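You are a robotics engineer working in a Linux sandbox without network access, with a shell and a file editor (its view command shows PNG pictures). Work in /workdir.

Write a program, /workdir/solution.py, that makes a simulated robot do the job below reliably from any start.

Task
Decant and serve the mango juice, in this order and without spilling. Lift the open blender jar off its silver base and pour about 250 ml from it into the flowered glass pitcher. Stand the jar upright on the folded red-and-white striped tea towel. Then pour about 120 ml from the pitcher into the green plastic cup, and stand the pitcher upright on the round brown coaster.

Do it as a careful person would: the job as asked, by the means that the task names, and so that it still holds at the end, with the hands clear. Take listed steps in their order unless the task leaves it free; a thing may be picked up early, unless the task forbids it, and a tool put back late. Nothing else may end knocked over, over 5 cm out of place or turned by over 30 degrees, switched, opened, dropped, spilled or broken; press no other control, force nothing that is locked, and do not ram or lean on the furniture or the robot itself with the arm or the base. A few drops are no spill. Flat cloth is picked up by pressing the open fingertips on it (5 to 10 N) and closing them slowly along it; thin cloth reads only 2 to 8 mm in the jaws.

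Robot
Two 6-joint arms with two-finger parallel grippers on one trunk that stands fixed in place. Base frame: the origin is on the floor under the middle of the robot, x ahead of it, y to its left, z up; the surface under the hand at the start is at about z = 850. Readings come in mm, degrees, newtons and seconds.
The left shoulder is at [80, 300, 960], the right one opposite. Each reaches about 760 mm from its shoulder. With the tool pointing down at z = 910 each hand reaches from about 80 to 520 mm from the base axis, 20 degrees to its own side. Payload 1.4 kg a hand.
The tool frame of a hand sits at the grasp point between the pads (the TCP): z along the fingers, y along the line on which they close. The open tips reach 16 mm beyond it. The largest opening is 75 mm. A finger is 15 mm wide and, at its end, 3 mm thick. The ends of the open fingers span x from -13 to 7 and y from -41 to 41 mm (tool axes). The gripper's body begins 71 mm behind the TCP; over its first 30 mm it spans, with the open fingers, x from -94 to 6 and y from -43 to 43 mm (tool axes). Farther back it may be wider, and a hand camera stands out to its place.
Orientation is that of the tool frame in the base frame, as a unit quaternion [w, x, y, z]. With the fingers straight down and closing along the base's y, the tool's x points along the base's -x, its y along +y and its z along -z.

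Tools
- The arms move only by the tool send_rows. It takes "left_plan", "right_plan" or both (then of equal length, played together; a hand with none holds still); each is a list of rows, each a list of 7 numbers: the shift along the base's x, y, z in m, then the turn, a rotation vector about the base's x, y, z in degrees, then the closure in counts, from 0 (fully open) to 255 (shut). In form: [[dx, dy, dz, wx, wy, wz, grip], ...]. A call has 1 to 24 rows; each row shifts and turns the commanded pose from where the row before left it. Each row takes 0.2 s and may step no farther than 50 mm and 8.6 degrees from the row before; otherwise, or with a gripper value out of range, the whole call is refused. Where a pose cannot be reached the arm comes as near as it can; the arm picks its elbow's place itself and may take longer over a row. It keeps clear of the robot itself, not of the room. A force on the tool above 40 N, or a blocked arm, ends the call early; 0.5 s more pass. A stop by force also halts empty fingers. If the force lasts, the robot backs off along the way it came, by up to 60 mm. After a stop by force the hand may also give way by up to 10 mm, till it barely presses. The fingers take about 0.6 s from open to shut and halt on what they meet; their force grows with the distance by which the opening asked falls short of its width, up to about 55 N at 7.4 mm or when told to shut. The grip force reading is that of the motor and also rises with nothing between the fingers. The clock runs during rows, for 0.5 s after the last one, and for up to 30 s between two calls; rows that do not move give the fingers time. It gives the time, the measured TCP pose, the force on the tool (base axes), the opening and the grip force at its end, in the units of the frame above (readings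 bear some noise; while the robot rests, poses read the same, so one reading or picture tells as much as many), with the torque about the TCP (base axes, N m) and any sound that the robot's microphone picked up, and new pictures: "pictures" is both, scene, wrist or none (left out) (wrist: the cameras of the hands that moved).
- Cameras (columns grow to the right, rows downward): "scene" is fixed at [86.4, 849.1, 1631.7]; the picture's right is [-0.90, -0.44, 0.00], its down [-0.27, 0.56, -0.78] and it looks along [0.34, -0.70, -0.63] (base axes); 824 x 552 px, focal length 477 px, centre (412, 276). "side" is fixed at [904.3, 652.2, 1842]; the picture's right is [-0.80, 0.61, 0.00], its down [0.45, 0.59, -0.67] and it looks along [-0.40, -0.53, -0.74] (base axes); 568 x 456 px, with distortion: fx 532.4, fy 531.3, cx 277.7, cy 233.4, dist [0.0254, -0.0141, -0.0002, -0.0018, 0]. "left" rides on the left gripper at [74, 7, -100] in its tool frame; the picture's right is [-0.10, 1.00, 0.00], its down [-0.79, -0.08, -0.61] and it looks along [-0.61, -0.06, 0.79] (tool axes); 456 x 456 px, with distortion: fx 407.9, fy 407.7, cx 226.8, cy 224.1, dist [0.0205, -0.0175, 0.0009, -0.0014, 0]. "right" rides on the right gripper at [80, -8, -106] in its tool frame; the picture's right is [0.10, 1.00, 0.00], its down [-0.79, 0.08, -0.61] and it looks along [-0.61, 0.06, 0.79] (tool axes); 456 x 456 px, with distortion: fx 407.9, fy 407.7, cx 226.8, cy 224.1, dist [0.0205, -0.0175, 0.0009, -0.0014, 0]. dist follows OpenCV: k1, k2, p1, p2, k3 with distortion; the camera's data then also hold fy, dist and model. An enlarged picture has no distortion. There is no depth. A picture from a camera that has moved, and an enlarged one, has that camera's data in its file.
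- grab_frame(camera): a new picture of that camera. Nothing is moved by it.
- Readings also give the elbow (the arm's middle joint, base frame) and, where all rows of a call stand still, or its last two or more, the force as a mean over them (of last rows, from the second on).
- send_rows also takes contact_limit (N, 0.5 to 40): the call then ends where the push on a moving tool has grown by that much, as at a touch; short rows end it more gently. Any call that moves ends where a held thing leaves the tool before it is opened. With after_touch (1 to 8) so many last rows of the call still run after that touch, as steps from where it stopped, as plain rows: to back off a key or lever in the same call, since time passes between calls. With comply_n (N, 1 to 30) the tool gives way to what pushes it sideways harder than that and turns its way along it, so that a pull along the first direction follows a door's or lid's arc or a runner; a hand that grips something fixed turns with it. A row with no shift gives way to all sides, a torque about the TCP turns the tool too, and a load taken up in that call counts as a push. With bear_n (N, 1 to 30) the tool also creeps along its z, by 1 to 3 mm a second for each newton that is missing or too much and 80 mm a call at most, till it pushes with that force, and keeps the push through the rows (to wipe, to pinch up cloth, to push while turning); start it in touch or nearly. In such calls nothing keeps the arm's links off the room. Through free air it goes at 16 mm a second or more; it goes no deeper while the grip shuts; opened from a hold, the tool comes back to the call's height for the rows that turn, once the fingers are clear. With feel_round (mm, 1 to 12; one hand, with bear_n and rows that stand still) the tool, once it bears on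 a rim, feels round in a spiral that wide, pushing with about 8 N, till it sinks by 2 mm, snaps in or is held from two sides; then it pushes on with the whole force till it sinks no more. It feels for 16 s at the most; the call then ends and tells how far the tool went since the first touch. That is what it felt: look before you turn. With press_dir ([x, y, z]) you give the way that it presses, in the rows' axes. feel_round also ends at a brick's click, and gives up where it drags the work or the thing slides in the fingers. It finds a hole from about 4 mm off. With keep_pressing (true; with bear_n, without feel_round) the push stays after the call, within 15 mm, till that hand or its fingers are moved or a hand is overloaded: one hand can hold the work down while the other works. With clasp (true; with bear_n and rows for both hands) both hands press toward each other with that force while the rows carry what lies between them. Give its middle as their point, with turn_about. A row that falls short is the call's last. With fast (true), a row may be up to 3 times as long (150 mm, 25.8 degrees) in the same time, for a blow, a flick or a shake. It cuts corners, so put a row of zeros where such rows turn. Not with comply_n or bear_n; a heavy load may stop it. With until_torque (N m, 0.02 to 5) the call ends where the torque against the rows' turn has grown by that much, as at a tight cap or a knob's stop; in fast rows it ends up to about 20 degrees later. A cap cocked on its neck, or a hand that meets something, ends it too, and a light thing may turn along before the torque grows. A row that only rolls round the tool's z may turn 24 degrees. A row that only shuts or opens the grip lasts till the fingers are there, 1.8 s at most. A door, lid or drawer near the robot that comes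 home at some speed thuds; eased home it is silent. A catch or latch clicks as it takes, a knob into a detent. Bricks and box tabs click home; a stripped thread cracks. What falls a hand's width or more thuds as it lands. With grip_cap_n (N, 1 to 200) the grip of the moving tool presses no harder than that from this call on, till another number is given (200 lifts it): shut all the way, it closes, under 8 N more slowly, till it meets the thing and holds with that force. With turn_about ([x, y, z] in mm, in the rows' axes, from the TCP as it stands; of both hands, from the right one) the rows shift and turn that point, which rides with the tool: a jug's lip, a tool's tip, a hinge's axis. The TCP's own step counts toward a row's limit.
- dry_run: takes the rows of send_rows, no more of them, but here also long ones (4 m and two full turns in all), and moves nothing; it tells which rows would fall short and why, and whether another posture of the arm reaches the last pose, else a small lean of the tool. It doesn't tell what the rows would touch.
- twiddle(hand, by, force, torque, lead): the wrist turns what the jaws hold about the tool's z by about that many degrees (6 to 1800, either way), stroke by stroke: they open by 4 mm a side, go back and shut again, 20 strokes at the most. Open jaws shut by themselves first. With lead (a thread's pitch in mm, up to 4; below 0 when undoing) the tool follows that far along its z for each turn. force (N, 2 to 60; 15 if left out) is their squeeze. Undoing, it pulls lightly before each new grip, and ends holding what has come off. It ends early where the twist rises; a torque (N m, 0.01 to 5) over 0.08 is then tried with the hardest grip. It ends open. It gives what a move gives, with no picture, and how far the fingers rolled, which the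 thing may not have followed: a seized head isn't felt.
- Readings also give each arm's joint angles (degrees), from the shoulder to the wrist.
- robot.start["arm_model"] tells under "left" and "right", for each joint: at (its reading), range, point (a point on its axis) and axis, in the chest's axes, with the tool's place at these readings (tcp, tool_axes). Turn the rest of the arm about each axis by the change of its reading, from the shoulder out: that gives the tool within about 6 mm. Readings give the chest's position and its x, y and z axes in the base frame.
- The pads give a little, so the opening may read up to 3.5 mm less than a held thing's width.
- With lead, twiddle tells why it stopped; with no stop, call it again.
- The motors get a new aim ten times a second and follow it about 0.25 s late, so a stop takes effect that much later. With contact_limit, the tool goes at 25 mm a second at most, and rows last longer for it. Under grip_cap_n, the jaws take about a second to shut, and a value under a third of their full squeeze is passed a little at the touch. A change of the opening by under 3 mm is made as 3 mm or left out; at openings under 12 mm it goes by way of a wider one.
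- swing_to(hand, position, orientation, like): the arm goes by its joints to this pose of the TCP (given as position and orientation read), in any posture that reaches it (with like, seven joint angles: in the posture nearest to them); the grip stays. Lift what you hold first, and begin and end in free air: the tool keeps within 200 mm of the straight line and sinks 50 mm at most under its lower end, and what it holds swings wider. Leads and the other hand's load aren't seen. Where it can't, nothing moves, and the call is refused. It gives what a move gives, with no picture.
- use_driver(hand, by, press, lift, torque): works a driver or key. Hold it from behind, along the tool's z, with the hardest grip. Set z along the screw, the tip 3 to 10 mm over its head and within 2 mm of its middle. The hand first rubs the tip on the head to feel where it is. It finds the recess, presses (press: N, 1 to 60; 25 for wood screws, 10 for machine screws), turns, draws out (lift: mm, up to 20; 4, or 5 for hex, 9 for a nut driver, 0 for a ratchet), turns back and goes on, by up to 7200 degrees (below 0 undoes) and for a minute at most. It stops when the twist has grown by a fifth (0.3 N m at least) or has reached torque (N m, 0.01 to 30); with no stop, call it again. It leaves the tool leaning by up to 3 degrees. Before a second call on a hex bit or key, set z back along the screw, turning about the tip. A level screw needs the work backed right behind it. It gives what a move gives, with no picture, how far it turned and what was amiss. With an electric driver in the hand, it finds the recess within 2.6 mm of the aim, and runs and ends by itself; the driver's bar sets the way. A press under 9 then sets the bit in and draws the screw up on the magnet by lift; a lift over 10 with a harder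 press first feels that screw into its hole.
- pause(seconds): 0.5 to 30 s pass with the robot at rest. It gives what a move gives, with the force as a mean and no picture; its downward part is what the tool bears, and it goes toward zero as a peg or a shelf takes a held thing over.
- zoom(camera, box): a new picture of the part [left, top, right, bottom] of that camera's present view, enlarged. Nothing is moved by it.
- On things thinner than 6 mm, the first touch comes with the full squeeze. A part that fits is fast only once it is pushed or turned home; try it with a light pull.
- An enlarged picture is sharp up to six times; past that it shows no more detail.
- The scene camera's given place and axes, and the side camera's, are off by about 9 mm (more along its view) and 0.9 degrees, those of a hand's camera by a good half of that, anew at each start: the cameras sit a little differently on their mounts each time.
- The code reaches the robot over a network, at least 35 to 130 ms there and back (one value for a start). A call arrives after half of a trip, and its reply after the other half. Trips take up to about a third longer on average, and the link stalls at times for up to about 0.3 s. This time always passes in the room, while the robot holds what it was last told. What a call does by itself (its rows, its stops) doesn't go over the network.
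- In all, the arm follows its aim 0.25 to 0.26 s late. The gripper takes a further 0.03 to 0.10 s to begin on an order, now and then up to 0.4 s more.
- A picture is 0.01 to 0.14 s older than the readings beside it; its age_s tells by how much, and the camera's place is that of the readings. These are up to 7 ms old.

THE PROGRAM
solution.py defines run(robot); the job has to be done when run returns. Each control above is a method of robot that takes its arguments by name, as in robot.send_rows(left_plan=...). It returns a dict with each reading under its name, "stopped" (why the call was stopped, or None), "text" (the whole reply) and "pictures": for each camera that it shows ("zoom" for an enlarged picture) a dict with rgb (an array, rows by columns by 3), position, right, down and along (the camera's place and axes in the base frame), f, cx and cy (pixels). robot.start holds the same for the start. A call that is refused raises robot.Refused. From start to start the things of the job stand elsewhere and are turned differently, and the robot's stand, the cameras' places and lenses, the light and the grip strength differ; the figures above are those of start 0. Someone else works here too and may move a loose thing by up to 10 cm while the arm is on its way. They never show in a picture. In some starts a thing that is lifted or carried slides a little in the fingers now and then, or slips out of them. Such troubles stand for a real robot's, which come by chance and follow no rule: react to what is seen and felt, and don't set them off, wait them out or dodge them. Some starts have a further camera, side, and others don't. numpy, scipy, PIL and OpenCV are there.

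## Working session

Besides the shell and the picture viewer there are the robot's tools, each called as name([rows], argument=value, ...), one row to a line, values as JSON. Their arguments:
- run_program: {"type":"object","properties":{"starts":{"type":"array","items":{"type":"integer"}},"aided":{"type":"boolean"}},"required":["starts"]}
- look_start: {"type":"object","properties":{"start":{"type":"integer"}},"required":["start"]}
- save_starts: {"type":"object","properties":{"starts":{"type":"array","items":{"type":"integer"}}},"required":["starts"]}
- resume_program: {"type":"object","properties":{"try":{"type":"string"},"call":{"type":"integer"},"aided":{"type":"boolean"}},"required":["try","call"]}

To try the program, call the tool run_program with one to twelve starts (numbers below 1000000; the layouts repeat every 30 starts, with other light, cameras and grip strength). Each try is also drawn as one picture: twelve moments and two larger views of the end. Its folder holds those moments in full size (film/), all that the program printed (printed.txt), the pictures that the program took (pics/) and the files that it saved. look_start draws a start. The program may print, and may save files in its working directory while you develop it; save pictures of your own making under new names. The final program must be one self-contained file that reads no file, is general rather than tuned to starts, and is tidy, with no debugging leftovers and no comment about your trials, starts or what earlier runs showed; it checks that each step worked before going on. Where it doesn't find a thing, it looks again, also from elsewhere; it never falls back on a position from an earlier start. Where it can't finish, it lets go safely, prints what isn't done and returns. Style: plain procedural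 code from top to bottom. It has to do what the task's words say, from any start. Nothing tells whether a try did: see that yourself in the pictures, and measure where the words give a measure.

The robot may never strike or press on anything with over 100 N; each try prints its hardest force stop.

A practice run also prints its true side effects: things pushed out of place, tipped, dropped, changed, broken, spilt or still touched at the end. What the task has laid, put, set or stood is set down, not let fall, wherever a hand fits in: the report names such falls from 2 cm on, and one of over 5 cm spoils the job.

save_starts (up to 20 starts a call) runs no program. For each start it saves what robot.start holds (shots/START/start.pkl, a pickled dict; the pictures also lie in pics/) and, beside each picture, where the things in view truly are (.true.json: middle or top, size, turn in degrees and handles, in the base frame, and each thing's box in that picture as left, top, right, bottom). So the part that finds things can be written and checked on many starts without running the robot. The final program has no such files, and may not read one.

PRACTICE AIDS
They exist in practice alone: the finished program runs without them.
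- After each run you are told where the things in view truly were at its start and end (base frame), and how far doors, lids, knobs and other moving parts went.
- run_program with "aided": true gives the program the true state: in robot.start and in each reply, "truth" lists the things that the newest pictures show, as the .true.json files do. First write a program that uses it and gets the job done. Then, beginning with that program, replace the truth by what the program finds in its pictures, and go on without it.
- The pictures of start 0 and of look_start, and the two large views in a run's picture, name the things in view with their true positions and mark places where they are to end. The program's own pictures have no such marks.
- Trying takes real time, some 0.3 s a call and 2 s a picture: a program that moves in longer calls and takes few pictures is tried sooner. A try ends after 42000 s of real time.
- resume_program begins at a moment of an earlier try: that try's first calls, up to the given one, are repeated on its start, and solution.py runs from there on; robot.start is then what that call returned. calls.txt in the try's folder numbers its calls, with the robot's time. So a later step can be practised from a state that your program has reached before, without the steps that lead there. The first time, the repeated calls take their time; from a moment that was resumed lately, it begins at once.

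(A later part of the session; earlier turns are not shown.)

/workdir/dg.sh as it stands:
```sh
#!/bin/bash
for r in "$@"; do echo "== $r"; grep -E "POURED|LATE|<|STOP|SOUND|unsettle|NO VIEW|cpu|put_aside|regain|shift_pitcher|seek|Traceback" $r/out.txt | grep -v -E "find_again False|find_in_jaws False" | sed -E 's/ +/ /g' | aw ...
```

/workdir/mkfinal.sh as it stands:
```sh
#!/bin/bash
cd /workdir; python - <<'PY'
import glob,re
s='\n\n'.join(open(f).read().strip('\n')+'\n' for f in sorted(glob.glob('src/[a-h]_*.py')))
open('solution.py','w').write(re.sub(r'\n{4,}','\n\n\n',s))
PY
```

```bash
cd /workdir && sed -n 1,330p src/h_task.py
```

```text
# ---------------------------------------------------------------- looking round

def rest(hand):
    if size(place(located(hand) - rest_pose(hand))) > 40:
        travel(hand, rest_pose(hand))


def raise_arms():
    """Lift both hands straight up out of the things, then draw them back."""
    for hand in HANDS:
        check_fingers(hand)
        x, y, z = place(located(hand))
        pitches, path = np.arange(90, 15, -5), []
        for height in np.linspace(z + 40, COUNTER + 290, 6):
            tools = shift(x, y, height) @ pointing(0, pitches)
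            wanted = np.interp(height, [COUNTER + 130, COUNTER + 290], [90, 45])
            fit = np.minimum(joint_room(hand, joints_for(hand, tools)), 4) - np.abs(pitches - wanted) / 50
            path.append(tools[np.argmax(fit)])
        slide(hand, np.array(path + [rest_pose(hand)]), pace=1.4)
        check_fingers(hand)


def move_to_look(hand, points, elevation, distance, balls, avoid=None):
    """Bring an empty hand's camera to where it sees the points; tells whether it could."""
    avoid = together(other_arm(hand), avoid) if avoid else other_arm(hand)
    for tool in viewpoints(hand, points, elevation, distance, balls, avoid):
        try:
            path = route(hand, joints_for(hand, tool))
        except GiveUp:
            continue
        S[hand]["opening"] = 75.0
        go(hand, path)
        return True
    return False


def free_hands(name):
    """The empty hands, the one nearest to a thing first."""
    hands = [hand for hand in HANDS if not S[hand]["holds"]]
    return sorted(hands, key=lambda hand: -HANDS[hand] * place(located(name))[1])


def close_look(hand, name, elevation):
    """Pictures of a standing thing from a hand that is brought near it, and from the fixed cameras."""
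    move_to_look(hand, outline_of(name), elevation, 350, blockers(hand, name))
    return pictures(fixed_cameras() + [hand], name)


def inspect(name, first=None):
    """Make sure where a standing thing is, from one place after another."""
    hands = sorted(free_hands(name), key=lambda hand: hand != first)
    for elevation in (20 if name == "jar" else 35, 55):
        for hand in hands:
            if recognised(name, close_look(hand, name, elevation)):
                return hand
            rest(hand)
    raise GiveUp(f"cannot see the {name}")


def sweep(bands, elevation):
    """Pictures of the counter's front and of its back from each hand, for these distances to its side."""
    views = []
    for hand, side in HANDS.items():
        for xs, zs, rise in (([360, 520, 680], [30], elevation), ([720, 820], [160, 340], elevation - 35)):
            for y in bands:
                points = np.stack(grid(xs, side * y + np.array([-150, 0, 150]), COUNTER + np.array(zs)), -1)
                if move_to_look(hand, points, rise, 490, blockers(hand)):
                    views.append(snap(hand))
            bands = bands[::-1]
        rest(hand)
    return views


def find_things(views):
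    """Find those things of the job that are not known yet; tells whether all are known then."""
    names = ("cup", "jar", "pitcher", "coaster", "towel")
    for name in names:
        found = [] if name in S["found"] else candidates(name, views, WORKTOP, COUNTER + JAR_SEAT * (name == "jar"))
        if found and found[0][0] > 1.4 * SURE:
            pin(name, found[0][1], views)
    return len(S["found"]) == len(names)


def survey():
    """Find the things of the job and the tumblers that stand among them."""
    tiles = [np.stack(grid([340, 820], [y - 190, y + 190], [COUNTER, COUNTER + 230]), -1)
             for y in (-560, -190, 190, 540)]
    views = [view for camera in fixed_cameras() for tile in tiles if (view := snap(camera, tile, 10))]
    for bands, elevation in (([400, 120], 50), ([600, 260, -40], 65), ([500, 180], 38)):
        views += sweep(bands, elevation)
        if find_things(views):
            break
    else:
        raise GiveUp("cannot find all the things; found: " + ", ".join(S["found"]))
    S["found"].append("blender")
    believe("blender", shift(z=-JAR_SEAT) @ located("jar"), standing_spread(5, 1))
    for name in ("jar", "pitcher"):
        close = []
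        for elevation, hand in [(elevation, hand) for elevation in (25, 50) for hand in free_hands(name)]:
            close += close_look(hand, name, elevation)
            rest(hand)
            if find_handle(name, close):
                break
        else:
            raise GiveUp(f"cannot see the handle of the {name}")
        views += close
        if name == "jar":
            weigh_jar(close)
    believe("blender", shift(z=-JAR_SEAT) @ located("jar"), standing_spread(5, 1))
    hand = free_hands("cup")[0]
    move_to_look(hand, outline_of("cup") + [110, 0, 0], 45, 420, blockers(hand))
    views.append(snap(hand))
    rest(hand)
    for k, (score, point) in enumerate(candidates("glass", views, WORKTOP, COUNTER)):
        if score > 7 and gap(point[None] + 60 * UP, 0.0, standing()) > 25:
            pin(f"glass {k}", point, views)
    S["clutter"] = SURVEYED


def weigh_jar(views):
    """Tell from the pictures how much juice the jar holds; it must be enough for the job."""
    found = [(volume, error) for volume, error in juice_in("jar", views) if volume > JAR_POUR]
    if found:
        volumes, errors = np.array(found).T
        usual = abs(volumes - np.median(volumes)) <= np.median(abs(volumes - np.median(volumes))) + 20
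        S["juice"]["jar"] = np.average(volumes[usual], weights=errors[usual] ** -2)


def moved(name, before, mm=20.0):
    off = between(before, located(name))
    return size(off[:3]) > mm or (name in HANDLE and size(off[3:]) > 0.6 * mm)


def slid_by(hand, grasp):
    """The degrees by which a held vessel has turned in the jaws since it was held at this grasp."""
    return size(between(holding(hand)[1], grasp)[3:])


def approach(hand, T, name):
    """Travel to the pose T by a standing thing; False if that moves on the way, or what is held slides."""
    before, (vessel, held) = located(name), holding(hand)
    path = route(hand, joints_for(hand, T))
    far = np.flatnonzero(size(place(tool_at(hand, path) - T)) > 130)
    if len(far) > 4:
        go(hand, path[:far[-1] + 1])
        look(fixed_cameras() + list(HANDS), name, *[vessel] * bool(vessel))
        if moved(name, before) or (vessel and slid_by(hand, held) > SLID):
            return False
        path = path[far[-1] + 1:]
    go(hand, path)
    return True


# ---------------------------------------------------------------- taking and leaving a vessel

JAW_GAP = 42.0      # the opening for going round a handle or a rim
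SLID = 9.0          # a turn in the jaws after which the way is planned anew
ASKEW = {"jar": 22.0, "pitcher": 14.0}      # and one after which the vessel is gripped anew before pouring
SWUNG = 24.0        # and one after which it is gripped anew in any case
STANDS_ON = {"jar": "towel", "pitcher": "coaster"}
OFF_CENTRE = {"towel": 35.0, "coaster": 22.0}       # how far from the middle it may stand


def reach_grasp(hand, name, grasp):
    """Guide the open jaws round a grasp by the hand's camera; False if the vessel is not there."""
    planned, way = located(name), way_in(grasp)
    S[hand]["opening"] = 75.0
    if not approach(hand, planned @ way[0], name):
        return False
    check = 2 if by_rim(grasp) else 0       # from higher up, the hand's camera sees too little of a rim
    for step, stop in enumerate((0, 0, 2, 4)):
        if stop == 2:
            set_jaws(hand, JAW_GAP)
        slide(hand, located(name) @ way[max(stop - 1, 0):stop + 1], pace=0.45)
        settle(hand)
        seen = look([hand] + fixed_cameras() * (step == 0 or by_rim(grasp)), name)
        if (step == check and not seen) or moved(name, planned, 35):
            slide(hand, planned @ way[stop::-1], pace=0.5)
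            return False
    slide(hand, located(name) @ grasp, pace=0.3)
    settle(hand)
    return True


def draw_off(hand, grasp):
    """Open the jaws and take them back from a grasp."""
    relax(hand)
    S[hand].update(holds=None, load=NO_LOAD, options={"grip_cap_n": 200})
    set_jaws(hand, JAW_GAP)
    slide(hand, located(hand) @ inv(grasp) @ way_out(grasp), pace=0.45)


def check_hold(hand):
    """See how the vessel sits in the hand, if need be from close by with the other one."""
    name, other = S[hand]["holds"], OTHER[hand]
    if look([hand] + fixed_cameras() + [other], name):
        return
    for elevation in (20, 50):
        move_to_look(other, outline_of(name), elevation, 480, blockers(other, name))
        seen = look([other, hand] + fixed_cameras(), name)
        rest(other)
        if seen:
            return
    raise GiveUp(f"cannot see the {name} in the hand")


def grip_and_lift(hand, name, grasp, height):
    """Shut the jaws, take over the vessel's weight bit by bit and raise it; False if they hold nothing."""
    arm = S[hand]
    set_jaws(hand, 0.0)
    if not 1.5 < arm["width"] < 24:
        draw_off(hand, grasp)
        return False
    relax(hand)
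    arm.update(holds=name, gripped=arm["width"], grasp=grasp, taken=located(name))
    hang(name, hand)
    doubt(name, grip_spread(name, 3, 2))
    look([hand], name)
    for share in (0.35, 0.6, 0.8, 1):
        slide(hand, shift(z=1.5) @ aimed(hand), load=share * load_of(name, holding(hand)[1]), rows=4)
    slide(hand, shift(z=height - 3) @ aimed(hand), pace=0.2)
    doubt(name, grip_spread(name, 3, 2))
    check_hold(hand)
    return True


def let_go(hand, spot, share):
    """Lower the held vessel till the spot bears it, right it if it leans, and draw the open hand off."""
    arm = S[hand]
    (name, held), load = holding(hand), arm["load"]
    way = way_down(name, held, arm["grasp"], share)
    down = upright(spot, yaw_of(located(hand) @ inv(way[0])))
    slide(hand, shift(z=-6) @ down @ way[0], pace=0.15)
    for part in (0.65, 0.3, 0):
        follow(hand, arm["aim"], load=part * load, rows=4)
    if foot_height(name) < spot[2] + 25 and tilt_of(located(name)) > 10:
        arm["options"] = {"grip_cap_n": 12}
        slide(hand, down @ way, pace=0.15)
        S["pose"][name] = inv(way[-1])
        doubt(name, grip_spread(name, *SLIDE))
        look([hand] + fixed_cameras(), name)
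    if foot_height(name) > spot[2] + 25 or tilt_of(located(name)) > 20:
        arm["options"] = {"grip_cap_n": 200}
        slide(hand, shift(z=50) @ down @ way[0], pace=0.15, load=load)
        raise Stopped(f"the {name} does not come down on its place")
    T = located(name)
    believe(name, upright([*place(T)[:2], spot[2]], yaw_of(T)), standing_spread(10, 8) + spread([0, 0, 2], 0))
    draw_off(hand, way[-1])


def regain(name):
    """After a slip, take the hand away and find the vessel; it must have stayed upright."""
    hand = S["parent"][name]
    T, taken = located(name), S[hand]["taken"]
    z = taken[2, 3] if size(place(T - taken)[:2]) < 60 else COUNTER + 5
    believe(name, upright([*place(T)[:2], z], yaw_of(T)), spread([12, 12, 4], [2, 2, 8]))
    draw_off(hand, S[hand]["grasp"])
    inspect(name, hand)


def shift_pitcher(options, keep_clear):
    """Take the pitcher by its rim, and turn and shift it just over the counter."""
    hand, grasp, goal = choose_shift(options, keep_clear)
    rest(OTHER[hand])
    if reach_grasp(hand, "pitcher", grasp):
        start = located("pitcher")
        if grip_and_lift(hand, "pitcher", grasp, 14):
            slide(hand, shift(z=16) @ blend(start, goal, 6) @ holding(hand)[1], pace=0.5)
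            check_hold(hand)
            let_go(hand, place(goal), 0)
    inspect("pitcher", hand)


def ready_pitcher(into):
    """See to it that the pitcher's handle can be reached and that it leaves room for the jar."""
    options, keep_clear = serving_options("pitcher", into, "coaster"), None
    if on_blender():
        hand, grasp, _ = choose_grasp("jar", serving_options("jar", "pitcher", "towel"), ["pitcher"])
        keep_clear = swept(hand, located("jar") @ way_in(grasp))
    for wanted in (5.5, 4, 3, TIGHT) if keep_clear else (TIGHT, TIGHT, 0):
        beside = gap(*keep_clear, {"pitcher": located("pitcher")}) / 2.5 if keep_clear else ROOMY
        if min(choose_grasp("pitcher", options)[2], beside) >= wanted:
            return
        shift_pitcher(options, keep_clear)


def look_round():
    """Check by the fixed cameras where the loose things stand."""
    for name in ("pitcher", "cup", "coaster", "towel"):
        if not S["parent"][name] and size(place(located(name) - located("jar"))[:2]) > 50:
            look(fixed_cameras(), name)


def pick_up(name, into, onto):
    """Take a vessel by its handle and lift it a little."""
    for _ in range(5):
        look_round()
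        ready_pitcher(into if name == "pitcher" else "cup")
        hand, grasp, free = choose_grasp(name, serving_options(name, into, onto))
        if free < -3:
            raise GiveUp(f"the handle of the {name} is out of reach")
        rest(OTHER[hand])
        before = located(name)
        if inspect(name, hand) != hand or moved(name, before):
            rest(OTHER[hand])
            hand, grasp, _ = choose_grasp(name, serving_options(name, into, onto))
        if reach_grasp(hand, name, grasp) and grip_and_lift(hand, name, grasp, FIRST_LIFT):
            return
    raise GiveUp(f"could not grip the {name}")


def raise_clear(hand):
    """Bring the held vessel up to the height at which it is carried."""
    rise = CARRY_HEIGHT - place(located(S[hand]["holds"]))[2]
    if rise > 40:
        slide(hand, shift(z=rise) @ aimed(hand), pace=0.45)
        check_hold(hand)


def leeway(hand):
    """The shares of its slide by which the held vessel may lean; one that has swung far stays as it hangs."""
    swung = tilt_of(leaning(holding(hand)[1], S[hand]["grasp"], 1)) > SWUNG
    return np.ones(1) if swung else np.linspace(0, 1, 9)


def standing_plan(hand, spot):
    """The yaw for standing a vessel down, and the share by which it must lean for the arm to have room."""
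    (name, held), planned = holding(hand), S[hand]["grasp"]
```

```bash
cd /workdir && sed -n 330,620p src/h_task.py
```

```text
    (name, held), planned = holding(hand), S[hand]["grasp"]
    for share in leeway(hand):
        free = stand_room(hand, name, held, planned, share, spot, standing(*FLAT))
        if free.max() > 3:
            break
    return best_yaw(free, yaw_of(located(hand) @ inv(eased(held, planned, share)))), share


def stand(name, onto):
    """Stand the held vessel upright on the middle of a flat thing; tells whether it is there."""
    hand = S["parent"][name]
    watcher, before, held = OTHER[hand], located(onto), holding(hand)[1]
    rest(watcher)
    yaw, share = standing_plan(hand, top_of(onto))
    grasp = eased(held, S[hand]["grasp"], share)
    column = shift(z=np.array([0, 70, CARRY_HEIGHT - top_of(onto)[2]])) @ upright(top_of(onto), yaw)
    if not approach(hand, column[-1] @ grasp, onto):
        return False
    points = np.concatenate([carry(shift(z=30) @ column[0], skin(name)), outline_of(onto)])
    move_to_look(watcher, points, 25, 400, blockers(watcher, name), swept(hand, column @ grasp, name, held))
    cameras = [hand, watcher] + fixed_cameras()
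    seen = look(cameras, onto, name)
    if onto not in seen:
        inspect(onto)
        rest(watcher)
    if name not in seen:
        check_hold(hand)
    for height in (50, 16, 0):
        if moved(onto, before) or slid_by(hand, held) > SLID:
            return False
        if height:
            grasp = eased(holding(hand)[1], S[hand]["grasp"], share)
            slide(hand, shift(z=height) @ upright(top_of(onto), yaw) @ grasp, pace=0.5)
            settle(hand, 2.5)
            look(cameras, name, onto)
    let_go(hand, top_of(onto), share)
    if name not in look(cameras, name, onto):
        inspect(name)
    rest(watcher)
    rest(hand)
    return size(place(located(name) - located(onto))[:2]) < OFF_CENTRE[onto]


def free_spot(hand):
    """A place for the held vessel: where it stood or near the counter's front, else where it is to end."""
    (name, held), planned, taken = holding(hand), S[hand]["grasp"], place(S[hand]["taken"])
    front = min(place(located(thing))[0] for thing in ("cup", "coaster", "towel"))
    spots = [np.array([x, HANDS[hand] * y, COUNTER]) for x in (front + 25, front + 70) for y in range(-100, 500, 40)]
    choices = [(spot, standing(), 0) for spot in spots + [taken] * bool(taken[2] < COUNTER + 3)]
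    choices.append((top_of(STANDS_ON[name]), standing(STANDS_ON[name]), 4))
    scores = []
    for spot, around, reluctance in choices:
        free = min(stand_room(hand, name, held, planned, leeway(hand).mean(), spot, standing(*FLAT)).max(),
                   gap(spot + np.outer([0, 90], UP), 70.0, around) / 2.5)
        scores.append(3 * min(free - 6, 0) - size(spot - place(located(name))) / 200 - reluctance)
    return choices[np.argmax(scores)][0]


def put_aside(hand):
    """Stand the held vessel on a free place."""
    name, held = holding(hand)
    follow(hand, S[hand]["aim"], load=load_of(name, held), rows=8)
    spot = free_spot(hand)
    yaw, share = standing_plan(hand, spot)
    grasp = eased(held, S[hand]["grasp"], share)
    if size(place(located(hand) - upright(spot, yaw) @ grasp)) > 70:
        raise_clear(hand)
        travel(hand, upright([*spot[:2], CARRY_HEIGHT], yaw) @ grasp)
    slide(hand, upright(spot + 20 * UP, yaw) @ grasp, pace=0.5)
    settle(hand, 2.5)
    look([hand] + fixed_cameras(), name)
    let_go(hand, spot, share)


# ---------------------------------------------------------------- pouring
#
# The juice is poured in a few short tilts.  After each, the vessel keeps what its shape holds at a
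# somewhat smaller tilt.  That difference is learnt from the level that the juice has reached.

LATE = {"jar": 1.1, "pitcher": 3.4}         # the difference to begin with
SHORT = {"jar": 0.6, "pitcher": 0.0}        # how far a tilt is aimed beyond what is wanted
PER_DEGREE = 27.0       # about so much more runs out for each degree
RESERVE = 80.0          # what the first tilt leaves lacking, in case the vessel is steeper than it seems
PORTION = 0.8           # of what is lacking, the most that any tilt aims at
ENOUGH, LEAST = 0.94, 0.89      # of the amount: where pouring ends, and what will do if it was broken off
TRICKLE, FAINT = 5.0, 50.0      # so little is no sign that juice ran, and so little may show no level


def tilt_to(hand, mouth, yaw, tilt, pace):
    """Tilt the held vessel along its path over a mouth."""
    name, held = holding(hand)
    now = tilt_of(aimed(hand) @ inv(held))
    tilts = np.linspace(now, tilt, 2 + int(abs(tilt - now) / 10))[1:]
    slide(hand, pour_tools(name, mouth, yaw, tilts, held, S[hand]["grasp"]), pace=pace, load=load_of(name, held, tilt))


def juice_view(name):
    """Points of a vessel that a camera should see to read the juice's level, and a good elevation and distance."""
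    points = carry(located(name), ring(30, 100, 60) if name == "cup" else ring(60, 22, 60))
    return np.concatenate([outline_of(name), points]), *((62, 340) if name == "cup" else (22, 420))


def watch_pour(hand, into, yaw, tilts):
    """Place the free hand's camera to see the lip, the mouth under it and the juice."""
    name, held = holding(hand)
    poses = pouring(name, top_of(into), yaw, tilts)
    lip = carry(poses[-1], skin(name)[skin(name)[:, 2] > 150])
    balls = together(blockers(*HANDS, name, into), screen_of(name, poses[0]),
                     arm_balls(hand, joints_for(hand, poses[0] @ held)))
    tools = pour_tools(name, top_of(into), yaw, np.arange(0, tilts[-1] + 15, 12), held, S[hand]["grasp"])
    points, elevation, distance = juice_view(into)
    move_to_look(OTHER[hand], np.concatenate([lip, points]), elevation, distance, balls, swept(hand, tools, name, held))


def book(name, into, more):
    S["juice"][name] -= more
    S["juice"][into] += more


def take_level(name, into, vessel, cameras):
    """Correct what is thought to have been poured by the level in either vessel; tells whether that shows."""
    juice, shown = S["juice"], False
    views = [view for view in pictures(cameras, vessel, margin=20) if take_fit(fit_to(view, vessel, vessel))]
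    found = juice_in(vessel, views)
    if vessel == name:
        found = [(juice[name] + juice[into] - volume, error + 4) for volume, error in found]
    usual = np.median([juice[into]] + [volume for volume, _ in found])
    for volume, error in sorted(found, key=lambda pair: abs(pair[0] - usual)):
        if (volume - juice[into]) ** 2 < 16 * (S["doubt"] + error ** 2):
            gain = S["doubt"] / (S["doubt"] + error ** 2)
            book(name, into, gain * (volume - juice[into]))
            S["doubt"], shown = (1 - gain) * S["doubt"], True
    return shown


def seek_level(name, into):
    """Look for the level from elsewhere: in the vessel that got the juice, else in the one that gave it."""
    hand = OTHER[S["parent"][name]]
    S["doubt"] += PER_DEGREE ** 2
    for vessel in (into, name):
        move_to_look(hand, *juice_view(vessel), blockers(hand, vessel))
        if take_level(name, into, vessel, [hand] + fixed_cameras()):
            break


def reckon_flow(hand, into, had, readings):
    """Book what the held vessel has lost of the volume that it had, at these readings; gives its tilt there."""
    name = S[hand]["holds"]
    tilt = tilt_of(tool_at(hand, readings + S["pose"][hand]) @ S["pose"][name])
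    book(name, into, S["juice"][name] - min(had, kept_at(name, tilt - S["late"])))
    return tilt


def tip(hand, into, yaw, amount):
    """One tilt that should pour the amount, and back to where nothing runs; gives the tilt and readings at its top."""
    name, juice, mouth, width = S[hand]["holds"], S["juice"], top_of(into), S[hand]["width"]
    brink = tilt_keeping(name, juice[name] - amount)
    tilt = min(brink + S["late"], POUR_PATH[name][-1, 0])
    tilt_to(hand, mouth, yaw, tilt - 9, 0.6)
    if abs(S[hand]["width"] - width) < 0.6:         # else the vessel has shifted in the jaws
        S["doubt"] += max(S["reserve"] / 2.5, 0.04 * (juice[into] + amount) + 3) ** 2
        S["reserve"] -= RESERVE / 2
        lag = np.clip(tilt - 9 - tilt_of(located(name)), -1.5, 1.5)
        tilt_to(hand, mouth, yaw, tilt + lag + SHORT[name], 0.2)
        wait(1.2)
    readings = S["read"][hand]
    top = reckon_flow(hand, into, juice[name], readings)
    tilt_to(hand, mouth, yaw, brink - 22, 0.6)
    wait(1.5)
    return top, readings


def pour_once(hand, into, yaw, lacking, cameras):
    """Pour a part of what is lacking and learn from it; gives the vessels seen, and whether to go on."""
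    name, juice = S[hand]["holds"], S["juice"]
    had = juice[name]
    thought, readings = tip(hand, into, yaw, min(lacking - S["reserve"], PORTION * lacking))
    seen = look(cameras, into, name)
    top = reckon_flow(hand, into, had, readings)
    surplus = PER_DEGREE * (top - thought)          # the vessel may have slid, before the top or after it
    S["doubt"] += surplus ** 2
    if not take_level(name, into, into, cameras[1:]):
        return seen, abs(surplus) < PER_DEGREE and (juice[into] < FAINT or had - juice[name] < TRICKLE)
    late = top - tilt_keeping(name, juice[name])
    if had - juice[name] > TRICKLE:
        S.update(late=late, reserve=surplus)
    else:
        S.update(late=max(late, S["late"]), reserve=max(abs(surplus), S["reserve"]))
    return seen, True


def pour(name, into, amount):
    """Tilt the held vessel over another until that has got the amount; False if it had to break off."""
    hand, juice = S["parent"][name], S["juice"]
    held, planned, before = holding(hand)[1], S[hand]["grasp"], located(into)
    cameras = [hand, OTHER[hand]] + fixed_cameras()
    rest(OTHER[hand])
    yaw = best_yaw(pour_room(hand, name, held, planned, top_of(into), standing(*FLAT)), yaw_of(located(name)))
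    if not approach(hand, pour_tools(name, top_of(into), yaw, 0.0, held, planned), into):
        return False
    onset = tilt_keeping(name, juice[name])
    watch_pour(hand, into, yaw, np.array([onset - 18, onset + 12]))
    seen, mouth, measured, tilts = look(cameras, into, name), None, True, [0.55 * onset, onset - 18]
    S.update(late=LATE[name], reserve=RESERVE)
    try:
        for _ in range(12):
            steady = len(seen) == 2 and not moved(into, before, 30) and slid_by(hand, held) < SLID
            if not (steady and measured) or juice[into] > ENOUGH * amount:
                break
            mouth = top_of(into)
            if tilts:
                tilt_to(hand, mouth, yaw, tilts.pop(0), 0.6)
                settle(hand, 3)
                seen = look(cameras, into, name)
            else:
                seen, measured = pour_once(hand, into, yaw, amount - juice[into], cameras)
        else:
            if juice[into] < LEAST * amount:
                raise GiveUp(f"the {name} gives no more juice")
    finally:
        if mouth is not None and S[hand]["width"] > 0.4 * S[hand]["gripped"]:
            tilt_to(hand, mouth, yaw, 0.0, 0.7)
    check_hold(hand)
    if into not in seen:
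        inspect(into)
    if not measured:
        seek_level(name, into)
    return juice[into] >= LEAST * amount


# ---------------------------------------------------------------- the job

STEPS = ["pour from the jar into the pitcher", "stand the jar on the towel",
         "pour from the pitcher into the cup", "stand the pitcher on the coaster"]


def serve(name, into, onto, amount):
    """Pour from a vessel and stand it down; a step that something gets in the way of is begun anew."""
    S["doubt"] = 0.0        # the variance of the volume poured
    poured, stops, regrips = False, 0, 0
    for _ in range(24):
        hand = next((hand for hand in HANDS if S[hand]["holds"]), None)
        try:
            if not hand:
                pick_up(name, None if poured else into, onto)
            elif by_rim(S[hand]["grasp"]):
                put_aside(hand)
            elif slid_by(hand, S[hand]["grasp"]) > (SWUNG if poured else ASKEW[name]) and regrips < 3:
                regrips += 1
                rest(OTHER[hand])
                put_aside(hand)
            elif place(located(name))[2] < CARRY_HEIGHT - 40:
                raise_clear(hand)
            elif not poured:
                poured = pour(name, into, amount)
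                S["done"] += int(poured)
            elif stand(name, onto):
                S["done"] += 1
                print(f"The {into} got about {S['juice'][into]:.0f} ml, and the {name} stands on the {onto}.")
                return
        except Slipped:
            regain(next(S[hand]["holds"] for hand in HANDS if S[hand]["holds"]))
        except Stopped:
            stops += 1
            if stops > 3:
                raise
    raise GiveUp(f"too many troubles with the {name}")


def wind_up():
    """Stand down whatever is still held, and take the hands away."""
    for hand in sorted(HANDS, key=lambda hand: bool(S[hand]["holds"])):
        try:
            if S[hand]["holds"]:
                put_aside(hand)
            rest(hand)
        except Exception as why:
            print(f"The {hand} arm stays where it is: {why}.")


def run(robot):
    begin(robot)
    try:
        raise_arms()
        survey()
        serve("jar", "pitcher", "towel", JAR_POUR)
        serve("pitcher", "cup", "coaster", CUP_POUR)
    except Exception as why:        # whatever it was, nothing is left hanging in a hand
        print(f"Stopped: {why}. Not done: {'; '.join(STEPS[S['done']:])}.")
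        wind_up()
```

```bash
cd /workdir && rm -rf src_039 && cp -r src src_039 && ./mkfinal.sh && awk 'length>120' solution.py | wc -l && python -m pyflakes solution.py; wc -l solution.py; ./dg.sh runs/039_start55 runs/039_start56 runs/039_start58; cat dev/dbg.py | head -120
```

```text
0
2225 solution.py
== runs/039_start55
[124 t211] POURED pitcher model 145 -> 147 sd 9 left 181   late 1.0 reserve -18 go True
[136 t227] POURED pitcher model 237 -> 236 sd 8 left 92   late 1.1 reserve 0 go True
[219 t342] > put_aside right
[326 t500] POURED cup model 32 -> 32 UNSHOWN sd 34 left 204   late 3.4 reserve 40 go True
[338 t517] POURED cup model 74 -> 74 UNSHOWN sd 37 left 162   late 3.4 reserve 0 go False
[344 t527] > seek_level pitcher cup
[348 t532] POURED cup model 74 -> 74 UNSHOWN sd 46 left 162
[348 t532] NO VIEWPOINT right
[351 t532] POURED cup model 74 -> 71 sd 11 left 165
[351 t532] < pour False
[381 t573] POURED cup model 71 -> 71 UNSHOWN sd 36 left 165   late 3.4 reserve 40 go True
[393 t590] POURED cup model 79 -> 79 UNSHOWN sd 39 left 157   late 3.4 reserve 0 go False
[399 t600] > seek_level pitcher cup
[403 t603] POURED cup model 79 -> 79 UNSHOWN sd 48 left 157
[407 t607] POURED cup model 79 -> 91 sd 11 left 146
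[407 t607] < pour False
[437 t647] POURED cup model 91 -> 91 UNSHOWN sd 34 left 146   late 3.4 reserve 40 go True
[449 t663] POURED cup model 91 -> 91 UNSHOWN sd 38 left 146   late 3.4 reserve 0 go True
[461 t679] POURED cup model 111 -> 123 sd 5 left 113   late 2.8 reserve -4 go True
[496 t732] STOP time_s: 732.5
[497 t736] <! let_go Stopped('the left arm was stopped in row 4 (left hand): the arm was blocked; the commanded pose is now the measured one')
[497 t736] <! stand Stopped('the left arm was stopped in row 4 (left hand): the arm was blocked; the commanded pose is now the measured one')
[547 t809] cpu 192 real 4593 pics 303 {'jar': 92, 'pitcher': 113, 'cup': 123}
== runs/039_start56
[56 t104] > shift_pitcher
[180 t284] POURED pitcher model 153 -> 162 sd 10 left 154   late 0.8 reserve -8 go True
[192 t301] POURED pitcher model 162 -> 187 sd 10 left 130   late -2.0 reserve -129 go True
[204 t319] POURED pitcher model 251 -> 218 sd 9 left 99   late -0.6 reserve 1 go True
[216 t335] POURED pitcher model 276 -> 254 sd 9 left 63   late 0.5 reserve 0 go True
[341 t513] POURED cup model 45 -> 45 UNSHOWN sd 33 left 209   late 3.4 reserve 40 go True
[353 t528] POURED cup model 94 -> 86 sd 4 left 168   late 3.8 reserve 8 go True
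[365 t544] POURED cup model 112 -> 113 sd 3 left 141   late 3.7 reserve 2 go True
[377 t560] POURED cup model 127 -> 127 sd 4 left 127   late 3.7 reserve 6 go True
[424 t634] cpu 150 real 4089 pics 231 {'jar': 63, 'pitcher': 127, 'cup': 127}
== runs/039_start58
[54 t89] > shift_pitcher
[185 t265] POURED pitcher model 165 -> 173 sd 8 left 137   late 0.8 reserve -12 go True
[197 t281] POURED pitcher model 244 -> 243 sd 7 left 67   late 0.8 reserve -3 go True
[321 t443] POURED cup model 49 -> 52 sd 8 left 191   late 3.3 reserve 3 go True
[333 t459] POURED cup model 107 -> 101 sd 7 left 143   late 3.6 reserve 4 go True
[345 t475] POURED cup model 101 -> 106 sd 4 left 137   late 3.3 reserve -0 go True
[357 t490] POURED cup model 109 -> 112 sd 4 left 132   late 3.2 reserve -0 go True
[369 t505] POURED cup model 112 -> 116 sd 4 left 128   late 3.2 reserve 6 go True
[412 t572] cpu 144 real 3770 pics 226 {'jar': 67, 'pitcher': 128, 'cup': 116}


# ======== development wrapper
import pickle, copy, time, io, traceback, builtins
from scipy.optimize import least_squares
NAMES={'jar':'blender jar','pitcher':'flowered glass pitcher','cup':'plastic cup','coaster':'coaster','towel':'folded tea towel'}
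OBJ={'jar':([24,0,116],[104.8,0,150]),'pitcher':([16.5,0,108],[90.5,0,140])}
D={'truth':{},'fresh':{},'log':[],'out':io.StringIO(),'calls':0,'pics':0,'t':0,'depth':0}
def dprint(*a): builtins.print(f"[{D['calls']} t{D['t']:.0f}]"+' '*D['depth'],*a,file=D['out'])
def pose_of_truth(name,t):
    if name not in OBJ: return upright([*t['centre'][:2],850],t['yaw'])
    c,hd=[np.array(x,float) for x in OBJ[name]]; d=np.array(t['handles'][0])-t['centre']
    if t['tilt']==0:
        T=upright([0,0,0],t['yaw']); T[:3,3]=t['centre']-T[:3,:3]@c; T[2,3]=t['foot_top_z'][0]; return T
    best=None
    for ti in (t['tilt'],-t['tilt']):
      for dy in((0,) if abs(ti)<60 else (0,90,180,270)):
        R0=turn('z',t['yaw']+dy)@turn('y',-ti)
        def f(v):
            R=nudge(R0,np.r_[0,0,0,v])[:3,:3]
            return np.r_[R@(hd-c)-d,(np.degrees(np.arccos(R[2,2]))-t['tilt'])*1.5,100*(R[:2,0]-np.hypot(*R[:2,0])*turn('z',t['yaw'])[:2,0])]
        s=least_squares(f,np.zeros(3)+.5)
        if best is None or s.cost<best[0]: best=(s.cost,nudge(R0,np.r_[0,0,0,s.x]))
    T=best[1]; T[:3,3]=t['centre']-T[:3,:3]@c
    return T
def err_of(name):
    t=D['truth'].get(NAMES.get(name))
    if not t or name not in OBJ: return ''
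    A,B=pose_of_truth(name,t),located(name); lip=carry(B,[LIP[name]])[0]-carry(A,[LIP[name]])[0]; h=S['parent'][name]
    return f"ERR lip {lip.round().astype(int).tolist()} tilt {tilt_of(B)-tilt_of(A):+.1f}" if h else f"ERR {(place(B)-place(A)).round().astype(int).tolist()}"
def snapshot(): return copy.deepcopy({k:v for k,v in S.items() if k not in('robot','lens','random')})
class Spy:
    def __init__(s,robot): s.r=robot; s.start=robot.start; s.Refused=robot.Refused
    def __getattr__(s,m):
        def call(**kw):
            t1=time.time(); r=getattr(s.r,m)(**kw); t1=time.time()-t1; D['calls']+=1; D['t']=r.get('time_s',D['t'])
            e={'call':D['calls'],'real':t1,'m':m,'t':D['t'],'stack':[f.name for f in traceback.extract_stack()[:-1] if f.name in globals()],'reply':{k:v for k,v in r.items() if k not in('text','pictures','arm_model')}}
            if m=='zoom':
                D['pics']+=1; p=dict(r['pictures']['zoom']); p['png']=cv2.imencode('.png',p.pop('rgb'))[1]; e.update(view=p,camera=kw['camera'],S=snapshot())
            else:
                e['arms']={h:{k:S[h][k] for k in('aim','command','load','trim','holds')} for h in HANDS}; e['kw']=kw
                e['held']={h:S['pose'][S[h]['holds']] for h in HANDS if S[h]['holds']}; e['off']={h:S['pose'][h] for h in HANDS}
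                for h in e['held']:
                    if r[h+'_grip_force']<30 or abs(r[h+'_gripper_width']-S[h]['width'])>0.5: dprint('GRIP',h,r[h+'_gripper_width'],r[h+'_grip_force'])
                if r.get('stopped'): dprint('STOP',r['text'][:300])
                elif 'ound' in r.get('text',''): dprint('SOUND',[l for l in r['text'].splitlines() if 'ound' in l])
            D['truth'].update({t['name']:t for t in r.get('truth') or []}); D['log'].append(e); return r
        return call
def fmt(r):
    if isinstance(r,(float,np.floating)): return f'{r:.1f}'
    if isinstance(r,(str,int,bool,np.bool_)): return str(r)
    return ''
def traced(f):
    def g(*a,**k):
        dprint('>',f.__name__,*filter(None,map(fmt,a))); D['depth']+=1
        try: r=f(*a,**k)
        except Exception as x: dprint('<!',f.__name__,repr(x)[:200]); raise
        finally: D['depth']-=1
        if isinstance(r,(bool,np.bool_)) and not r: dprint('<',f.__name__,r)
        return r
    return g
for _n in 'unsettle seek_level raise_clear check_hold find_in_jaws reach_grasp grip_and_lift let_go shift_pitcher inspect pick_up pour stand survey approach regain put_aside find_again tip watch_pour'.split():
    if _n in globals(): globals()[_n]=traced(globals()[_n])
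def wrap(f):
    old=globals()[f.__name__[2:]]; globals()[f.__name__[2:]]=lambda *a,**k: f(old,*a,**k)
@wrap
def w_take_fit(f,fit):
    r=f(fit); D.setdefault('sc',[]).append(f"{fit['score']:.0f}"); return r
@wrap
def w_recognised(f,name,views):
    a=located(name); D['sc']=[]; r=f(name,views); d=between(a,located(name)); h=S['parent'][name]
    dprint('  see',name,'held' if h else '',' '.join(v['camera'][:2]+s for v,s in zip(views,D['sc'])),'' if r else 'UNSEEN',f"d{size(d[:3]):.0f}/{size(d[3:]):.1f}",'BIG' if size(d[:3])>12 or size(d[3:])>5 and name in HANDLE else '',f"tilt {tilt_of(located(name)):.1f} w{S[h]['width']} slid {Rotation.from_matrix((S['pose'][name]@S[h]['grasp'])[:3,:3]).as_euler('YZX',degrees=True).round().astype(int).tolist()}" if h else '',err_of(name)); return r
@wrap
def w_candidates(f,name,*a):
    r=f(name,*a); dprint('  cand',name,[(round(s),*p[:2].round().astype(int).tolist()) for s,p in r[:6]]); return r
@wrap
def w_find_handle(f,name,*a):
    r=f(name,*a); dprint('  handle',name,r,round(yaw_of(located(name))),place(located(name)).round()); return r
@wrap
def w_level_in(f,v,name):
    r=f(v,name); ray=unit(place(located(v['camera']+' camera')-located(name))); dprint('  level',name,v['camera'],f"L{r[0]:.1f} c{r[1]:.2f} lo{r[2]:.0f} el{np.degrees(np.arcsin(ray[2])):.0f} V{volume_under(name,r[0]):.0f}"); return r
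@wrap
def w_take_level(f,name,into,*a):
    p=S['juice'][into]; r=f(name,into,*a); dprint(f"  POURED {into} model {p:.0f} -> {S['juice'][into]:.0f} {'' if r else 'UNSHOWN'} sd {S['doubt']**.5:.0f} left {S['juice'][name]:.0f}"); return r
@wrap
def w_pour_once(f,*a):
    r=f(*a); dprint(f"  LATE {S['late']:.1f} reserve {S['reserve']:.0f} go {r[1]}"); return r
@wrap
def w_move_to_look(f,*a):
    r=f(*a)
    if not r: dprint('  NO VIEWPOINT',a[0])
    return r
@wrap
def w_run(f,robot):
    t0=time.process_time(); t1=time.time()
    try: f(Spy(robot))
    except Exception: dprint(traceback.format_exc()); raise
    finally:
        dprint('cpu',round(time.process_time()-t0),'real',round(time.time()-t1),'pics',D['pics'],{k:round(v) for k,v in S['juice'].items()})
        if not D.get('replay'):
            b=pickle.dumps({'log':D['log'],'start':{k:v for k,v in robot.start.items()},'lens':{c:{k:v for k,v in l.items() if k!='rgb'} for c,l in S['lens'].items()}}); open('out.txt','w').write(D['out'].getvalue())
            for k in range(0,len(b),30000000): open(f'log.{k//30000000:02d}','wb').write(b[k:k+30000000])
python3.13: No module named pyflakes
```

run_program(starts=[62,63,64,65,66])

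```text
start 62: the program ran to its end; ended at 487 s after 351 calls; force stops 0; side effects: none; picture: runs/040_start62/film.png
truly, at the start (base frame, mm): blender jar middle [777.0, 170.0, 1116.0], turned 123.0 degrees; flowered glass pitcher middle [624.0, -30.0, 958.0], turned 171.0 degrees; folded tea towel middle [476.0, 364.0, 858.0], turned 11.0 degrees; plastic cup middle [432.0, -190.0, 900.0], turned 91.0 degrees; coaster middle [502.0, 160.0, 853.0], turned -6.0 degrees; drinking glass middle [625.0, -300.0, 912.0], turned -70.0 degrees; drinking glass middle [635.0, -180.0, 912.0], turned -90.0 degrees; drinking glass middle [640.0, -420.0, 912.0], turned -50.0 degrees; pulse button middle [703.0, 170.0, 902.0], slid to -0.0 (shut 0.0, open 3.0); blender speed dial middle [695.0, 150.0, 936.0], turned to 0.0 degrees (shut 0.0, open 120.0); mango middle [718.0, 398.0, 883.0], turned -28.0 degrees; drinking glass middle [650.0, -550.0, 912.0], turned -30.0 degrees; mango middle [750.0, 477.0, 884.0], turned -20.0 degrees; top counter drawer middle [563.0, 640.0, 735.0], slid to 0.0 (shut 0.0, open 475.0); right counter cupboard door middle [364.0, -393.0, 485.0], turned to 0.0 degrees (shut 0.0, open 108.0); green tray middle [781.0, 464.0, 864.0], turned -115.0 degrees
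truly, at the end (base frame, mm): blender jar middle [478.0, 390.0, 983.0], turned 91.0 degrees; flowered glass pitcher middle [490.0, 171.0, 964.0], turned 153.0 degrees; folded tea towel middle [477.0, 364.0, 858.0], turned 11.0 degrees; plastic cup middle [432.0, -190.0, 900.0], turned 91.0 degrees; coaster middle [501.0, 161.0, 853.0], turned -4.0 degrees; blender rotor middle [478.0, 366.0, 907.0], turned to -1.3 degrees (shut 0.0, open 360.0)
truly, parts that move: pulse button slides from 0 (shut) to 3 (open) mm: -0 at the start, -0 to -0 on the way, -0 at the end; blender speed dial turns from 0 (shut) to 120 (open) degrees: 0 at the start, 0 to 0 on the way, 0 at the end; top counter drawer slides from 0 (shut) to 475 (open) mm: 0 at the start, 0 to 0 on the way, 0 at the end; right counter cupboard door turns from 0 (shut) to 108 (open) degrees: 0 at the start, 0 to 0 on the way, 0 at the end; drive coupling turns from 0 (shut) to 360 (open) degrees: -0 at the start, -0 to -0 on the way, -0 at the end; safety pin slides from 0 (shut) to 5 (open) mm: -0 at the start, -0 to -0 on the way, -0 at the end; blender rotor turns from 0 (shut) to 360 (open) degrees: -1.3 at the start, -1.3 to -1.3 on the way, -1.3 at the end
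The pitcher got about 242 ml, and the jar stands on the towel.
The cup got about 114 ml, and the pitcher stands on the coaster.

start 63: the program ran to its end; ended at 552 s after 387 calls; force stops 0; side effects: none; picture: runs/040_start63/film.png
truly, at the start (base frame, mm): blender jar middle [777.0, 220.0, 1116.0], turned 123.0 degrees; flowered glass pitcher middle [539.0, 72.0, 958.0], turned 101.0 degrees; folded tea towel middle [469.0, 348.0, 858.0], turned 93.0 degrees; plastic cup middle [535.0, -108.0, 900.0], turned -18.0 degrees; coaster middle [378.0, 166.0, 853.0], turned -175.0 degrees; drinking glass middle [625.0, -250.0, 912.0], turned -70.0 degrees; drinking glass middle [640.0, -370.0, 912.0], turned -50.0 degrees; drinking glass middle [635.0, -130.0, 912.0], turned -90.0 degrees; pulse button middle [703.0, 220.0, 902.0], slid to -0.0 (shut 0.0, open 3.0); blender speed dial middle [695.0, 200.0, 936.0], turned to 0.0 degrees (shut 0.0, open 120.0); drinking glass middle [650.0, -500.0, 912.0], turned -30.0 degrees; mango middle [718.0, 448.0, 883.0], turned -28.0 degrees; right counter cupboard door middle [364.0, -343.0, 485.0], turned to 0.0 degrees (shut 0.0, open 108.0); blender base middle [790.0, 200.0, 931.0], turned -90.0 degrees; mango middle [750.0, 527.0, 884.0], turned -20.0 degrees; left counter cupboard door middle [364.0, 143.0, 485.0], turned to 0.0 degrees (shut 0.0, open 108.0)
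truly, at the end (base frame, mm): blender jar middle [475.0, 372.0, 983.0], turned 74.0 degrees; flowered glass pitcher middle [376.0, 175.0, 964.0], turned 123.0 degrees; folded tea towel middle [470.0, 348.0, 858.0], turned 93.0 degrees; plastic cup middle [535.0, -108.0, 900.0], turned -18.0 degrees; coaster middle [378.0, 166.0, 853.0], turned -175.0 degrees; blender rotor middle [469.0, 349.0, 907.0], turned to -1.4 degrees (shut 0.0, open 360.0)
truly, parts that move: pulse button slides from 0 (shut) to 3 (open) mm: -0 at the start, -0 to -0 on the way, -0 at the end; blender speed dial turns from 0 (shut) to 120 (open) degrees: 0 at the start, 0 to 0 on the way, 0 at the end; right counter cupboard door turns from 0 (shut) to 108 (open) degrees: 0 at the start, 0 to 0 on the way, 0 at the end; left counter cupboard door turns from 0 (shut) to 108 (open) degrees: 0 at the start, 0 to 0 on the way, 0 at the end; blender rotor turns from 0 (shut) to 360 (open) degrees: -1.3 at the start, -1.4 to -1.3 on the way, -1.4 at the end; drive coupling turns from 0 (shut) to 360 (open) degrees: 0 at the start, 0 to 0 on the way, 0 at the end; safety pin slides from 0 (shut) to 5 (open) mm: -0 at the start, -0 to -0 on the way, -0 at the end; top counter drawer slides from 0 (shut) to 475 (open) mm: 0 at the start, 0 to 0 on the way, 0 at the end
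The pitcher got about 252 ml, and the jar stands on the towel.
The cup got about 126 ml, and the pitcher stands on the coaster.

start 64: the program ran to its end; ended at 469 s after 337 calls; force stops 0; side effects: none; picture: runs/040_start64/film.png
truly, at the start (base frame, mm): blender jar middle [777.0, 270.0, 1116.0], turned 123.0 degrees; flowered glass pitcher middle [557.0, 112.0, 958.0], turned -81.0 degrees; folded tea towel middle [428.0, 494.0, 858.0], turned 174.0 degrees; plastic cup middle [467.0, -57.0, 900.0], turned -27.0 degrees; coaster middle [391.0, 176.0, 853.0], turned 126.0 degrees; drinking glass middle [640.0, -320.0, 912.0], turned -50.0 degrees; drinking glass middle [625.0, -200.0, 912.0], turned -70.0 degrees; drinking glass middle [650.0, -450.0, 912.0], turned -30.0 degrees; blender speed dial middle [695.0, 250.0, 936.0], turned to 0.0 degrees (shut 0.0, open 120.0); drinking glass middle [635.0, -80.0, 912.0], turned -90.0 degrees; mango middle [718.0, 498.0, 883.0], turned -28.0 degrees; blender base middle [790.0, 250.0, 931.0], turned -90.0 degrees
truly, at the end (base frame, mm): blender jar middle [422.0, 517.0, 983.0], turned 119.0 degrees; flowered glass pitcher middle [398.0, 167.0, 964.0], turned -75.0 degrees; folded tea towel middle [431.0, 494.0, 858.0], turned 173.0 degrees; plastic cup middle [467.0, -57.0, 900.0], turned -27.0 degrees; coaster middle [391.0, 176.0, 853.0], turned 126.0 degrees; blender rotor middle [434.0, 495.0, 907.0], turned to -1.3 degrees (shut 0.0, open 360.0)
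truly, parts that move: blender speed dial turns from 0 (shut) to 120 (open) degrees: 0 at the start, 0 to 0 on the way, 0 at the end; pulse button slides from 0 (shut) to 3 (open) mm: -0 at the start, -0 to -0 on the way, -0 at the end; blender rotor turns from 0 (shut) to 360 (open) degrees: -1.3 at the start, -1.3 to -1.3 on the way, -1.3 at the end; safety pin slides from 0 (shut) to 5 (open) mm: -0 at the start, -0 to -0 on the way, -0 at the end; drive coupling turns from 0 (shut) to 360 (open) degrees: -0 at the start, -0 to -0 on the way, -0 at the end
The pitcher got about 236 ml, and the jar stands on the towel.
The cup got about 114 ml, and the pitcher stands on the coaster.

start 65: the program ran to its end; ended at 498 s after 368 calls; force stops 0; side effects: none; picture: runs/040_start65/film.png
truly, at the start (base frame, mm): blender jar middle [777.0, 170.0, 1116.0], turned 123.0 degrees; flowered glass pitcher middle [498.0, -63.0, 958.0], turned 3.0 degrees; folded tea towel middle [456.0, 451.0, 858.0], turned 132.0 degrees; plastic cup middle [441.0, -214.0, 900.0], turned -169.0 degrees; coaster middle [512.0, 163.0, 853.0], turned -77.0 degrees; drinking glass middle [625.0, -300.0, 912.0], turned -70.0 degrees; mango middle [718.0, 398.0, 883.0], turned -28.0 degrees; blender speed dial middle [695.0, 150.0, 936.0], turned to 0.0 degrees (shut 0.0, open 120.0); drinking glass middle [635.0, -180.0, 912.0], turned -90.0 degrees; drinking glass middle [640.0, -420.0, 912.0], turned -50.0 degrees; mango middle [750.0, 477.0, 884.0], turned -20.0 degrees; top counter drawer middle [563.0, 640.0, 735.0], slid to 0.0 (shut 0.0, open 475.0); right counter cupboard door middle [364.0, -393.0, 485.0], turned to 0.0 degrees (shut 0.0, open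 108.0); spoon middle [390.0, 750.0, 859.0], turned -90.0 degrees; green tray middle [781.0, 464.0, 864.0], turned -115.0 degrees; blender base middle [790.0, 150.0, 931.0], turned -90.0 degrees
truly, at the end (base frame, mm): blender jar middle [451.0, 473.0, 983.0], turned 111.0 degrees; flowered glass pitcher middle [518.0, 179.0, 964.0], turned 68.0 degrees; folded tea towel middle [458.0, 451.0, 858.0], turned 131.0 degrees; plastic cup middle [441.0, -214.0, 900.0], turned -169.0 degrees; coaster middle [512.0, 163.0, 853.0], turned -77.0 degrees; blender rotor middle [459.0, 451.0, 907.0], turned to -1.3 degrees (shut 0.0, open 360.0)
truly, parts that move: blender speed dial turns from 0 (shut) to 120 (open) degrees: 0 at the start, 0 to 0 on the way, 0 at the end; top counter drawer slides from 0 (shut) to 475 (open) mm: 0 at the start, 0 to 0 on the way, 0 at the end; right counter cupboard door turns from 0 (shut) to 108 (open) degrees: 0 at the start, 0 to 0 on the way, 0 at the end; pulse button slides from 0 (shut) to 3 (open) mm: -0 at the start, -0 to -0 on the way, -0 at the end; blender rotor turns from 0 (shut) to 360 (open) degrees: -1.3 at the start, -1.3 to -1.3 on the way, -1.3 at the end; safety pin slides from 0 (shut) to 5 (open) mm: -0 at the start, -0 to -0 on the way, -0 at the end; drive coupling turns from 0 (shut) to 360 (open) degrees: -0 at the start, -0 to -0 on the way, -0 at the end
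The pitcher got about 247 ml, and the jar stands on the towel.
The cup got about 118 ml, and the pitcher stands on the coaster.

start 66: the program ran to its end; ended at 579 s after 395 calls; force stops 0; side effects: none; picture: runs/040_start66/film.png
truly, at the start (base frame, mm): blender jar middle [777.0, 270.0, 1116.0], turned 123.0 degrees; flowered glass pitcher middle [575.0, 52.0, 958.0], turned -12.0 degrees; folded tea towel middle [418.0, 511.0, 858.0], turned -108.0 degrees; plastic cup middle [458.0, -98.0, 900.0], turned -90.0 degrees; coaster middle [401.0, 167.0, 853.0], turned 108.0 degrees; drinking glass middle [640.0, -320.0, 912.0], turned -50.0 degrees; drinking glass middle [625.0, -200.0, 912.0], turned -70.0 degrees; drinking glass middle [650.0, -450.0, 912.0], turned -30.0 degrees; blender speed dial middle [695.0, 250.0, 936.0], turned to 0.0 degrees (shut 0.0, open 120.0); drinking glass middle [635.0, -80.0, 912.0], turned -90.0 degrees; mango middle [718.0, 498.0, 883.0], turned -28.0 degrees; blender base middle [790.0, 250.0, 931.0], turned -90.0 degrees; mango middle [750.0, 577.0, 884.0], turned -20.0 degrees
truly, at the end (base frame, mm): blender jar middle [412.0, 536.0, 983.0], turned 120.0 degrees; flowered glass pitcher middle [413.0, 178.0, 964.0], turned 52.0 degrees; folded tea towel middle [421.0, 512.0, 858.0], turned -108.0 degrees; plastic cup middle [458.0, -98.0, 900.0], turned -90.0 degrees; coaster middle [401.0, 167.0, 853.0], turned 108.0 degrees; blender rotor middle [424.0, 515.0, 907.0], turned to -1.3 degrees (shut 0.0, open 360.0)
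truly, parts that move: blender speed dial turns from 0 (shut) to 120 (open) degrees: 0 at the start, 0 to 0 on the way, 0 at the end; pulse button slides from 0 (shut) to 3 (open) mm: -0 at the start, -0 to -0 on the way, -0 at the end; blender rotor turns from 0 (shut) to 360 (open) degrees: -1.3 at the start, -1.3 to -1.3 on the way, -1.3 at the end; safety pin slides from 0 (shut) to 5 (open) mm: -0 at the start, -0 to -0 on the way, -0 at the end; drive coupling turns from 0 (shut) to 360 (open) degrees: -0 at the start, -0 to -0 on the way, -0 at the end; top counter drawer slides from 0 (shut) to 475 (open) mm: 0 at the start, 0 to 0 on the way, 0 at the end
The pitcher got about 248 ml, and the jar stands on the towel.
The cup got about 115 ml, and the pitcher stands on the coaster.
```

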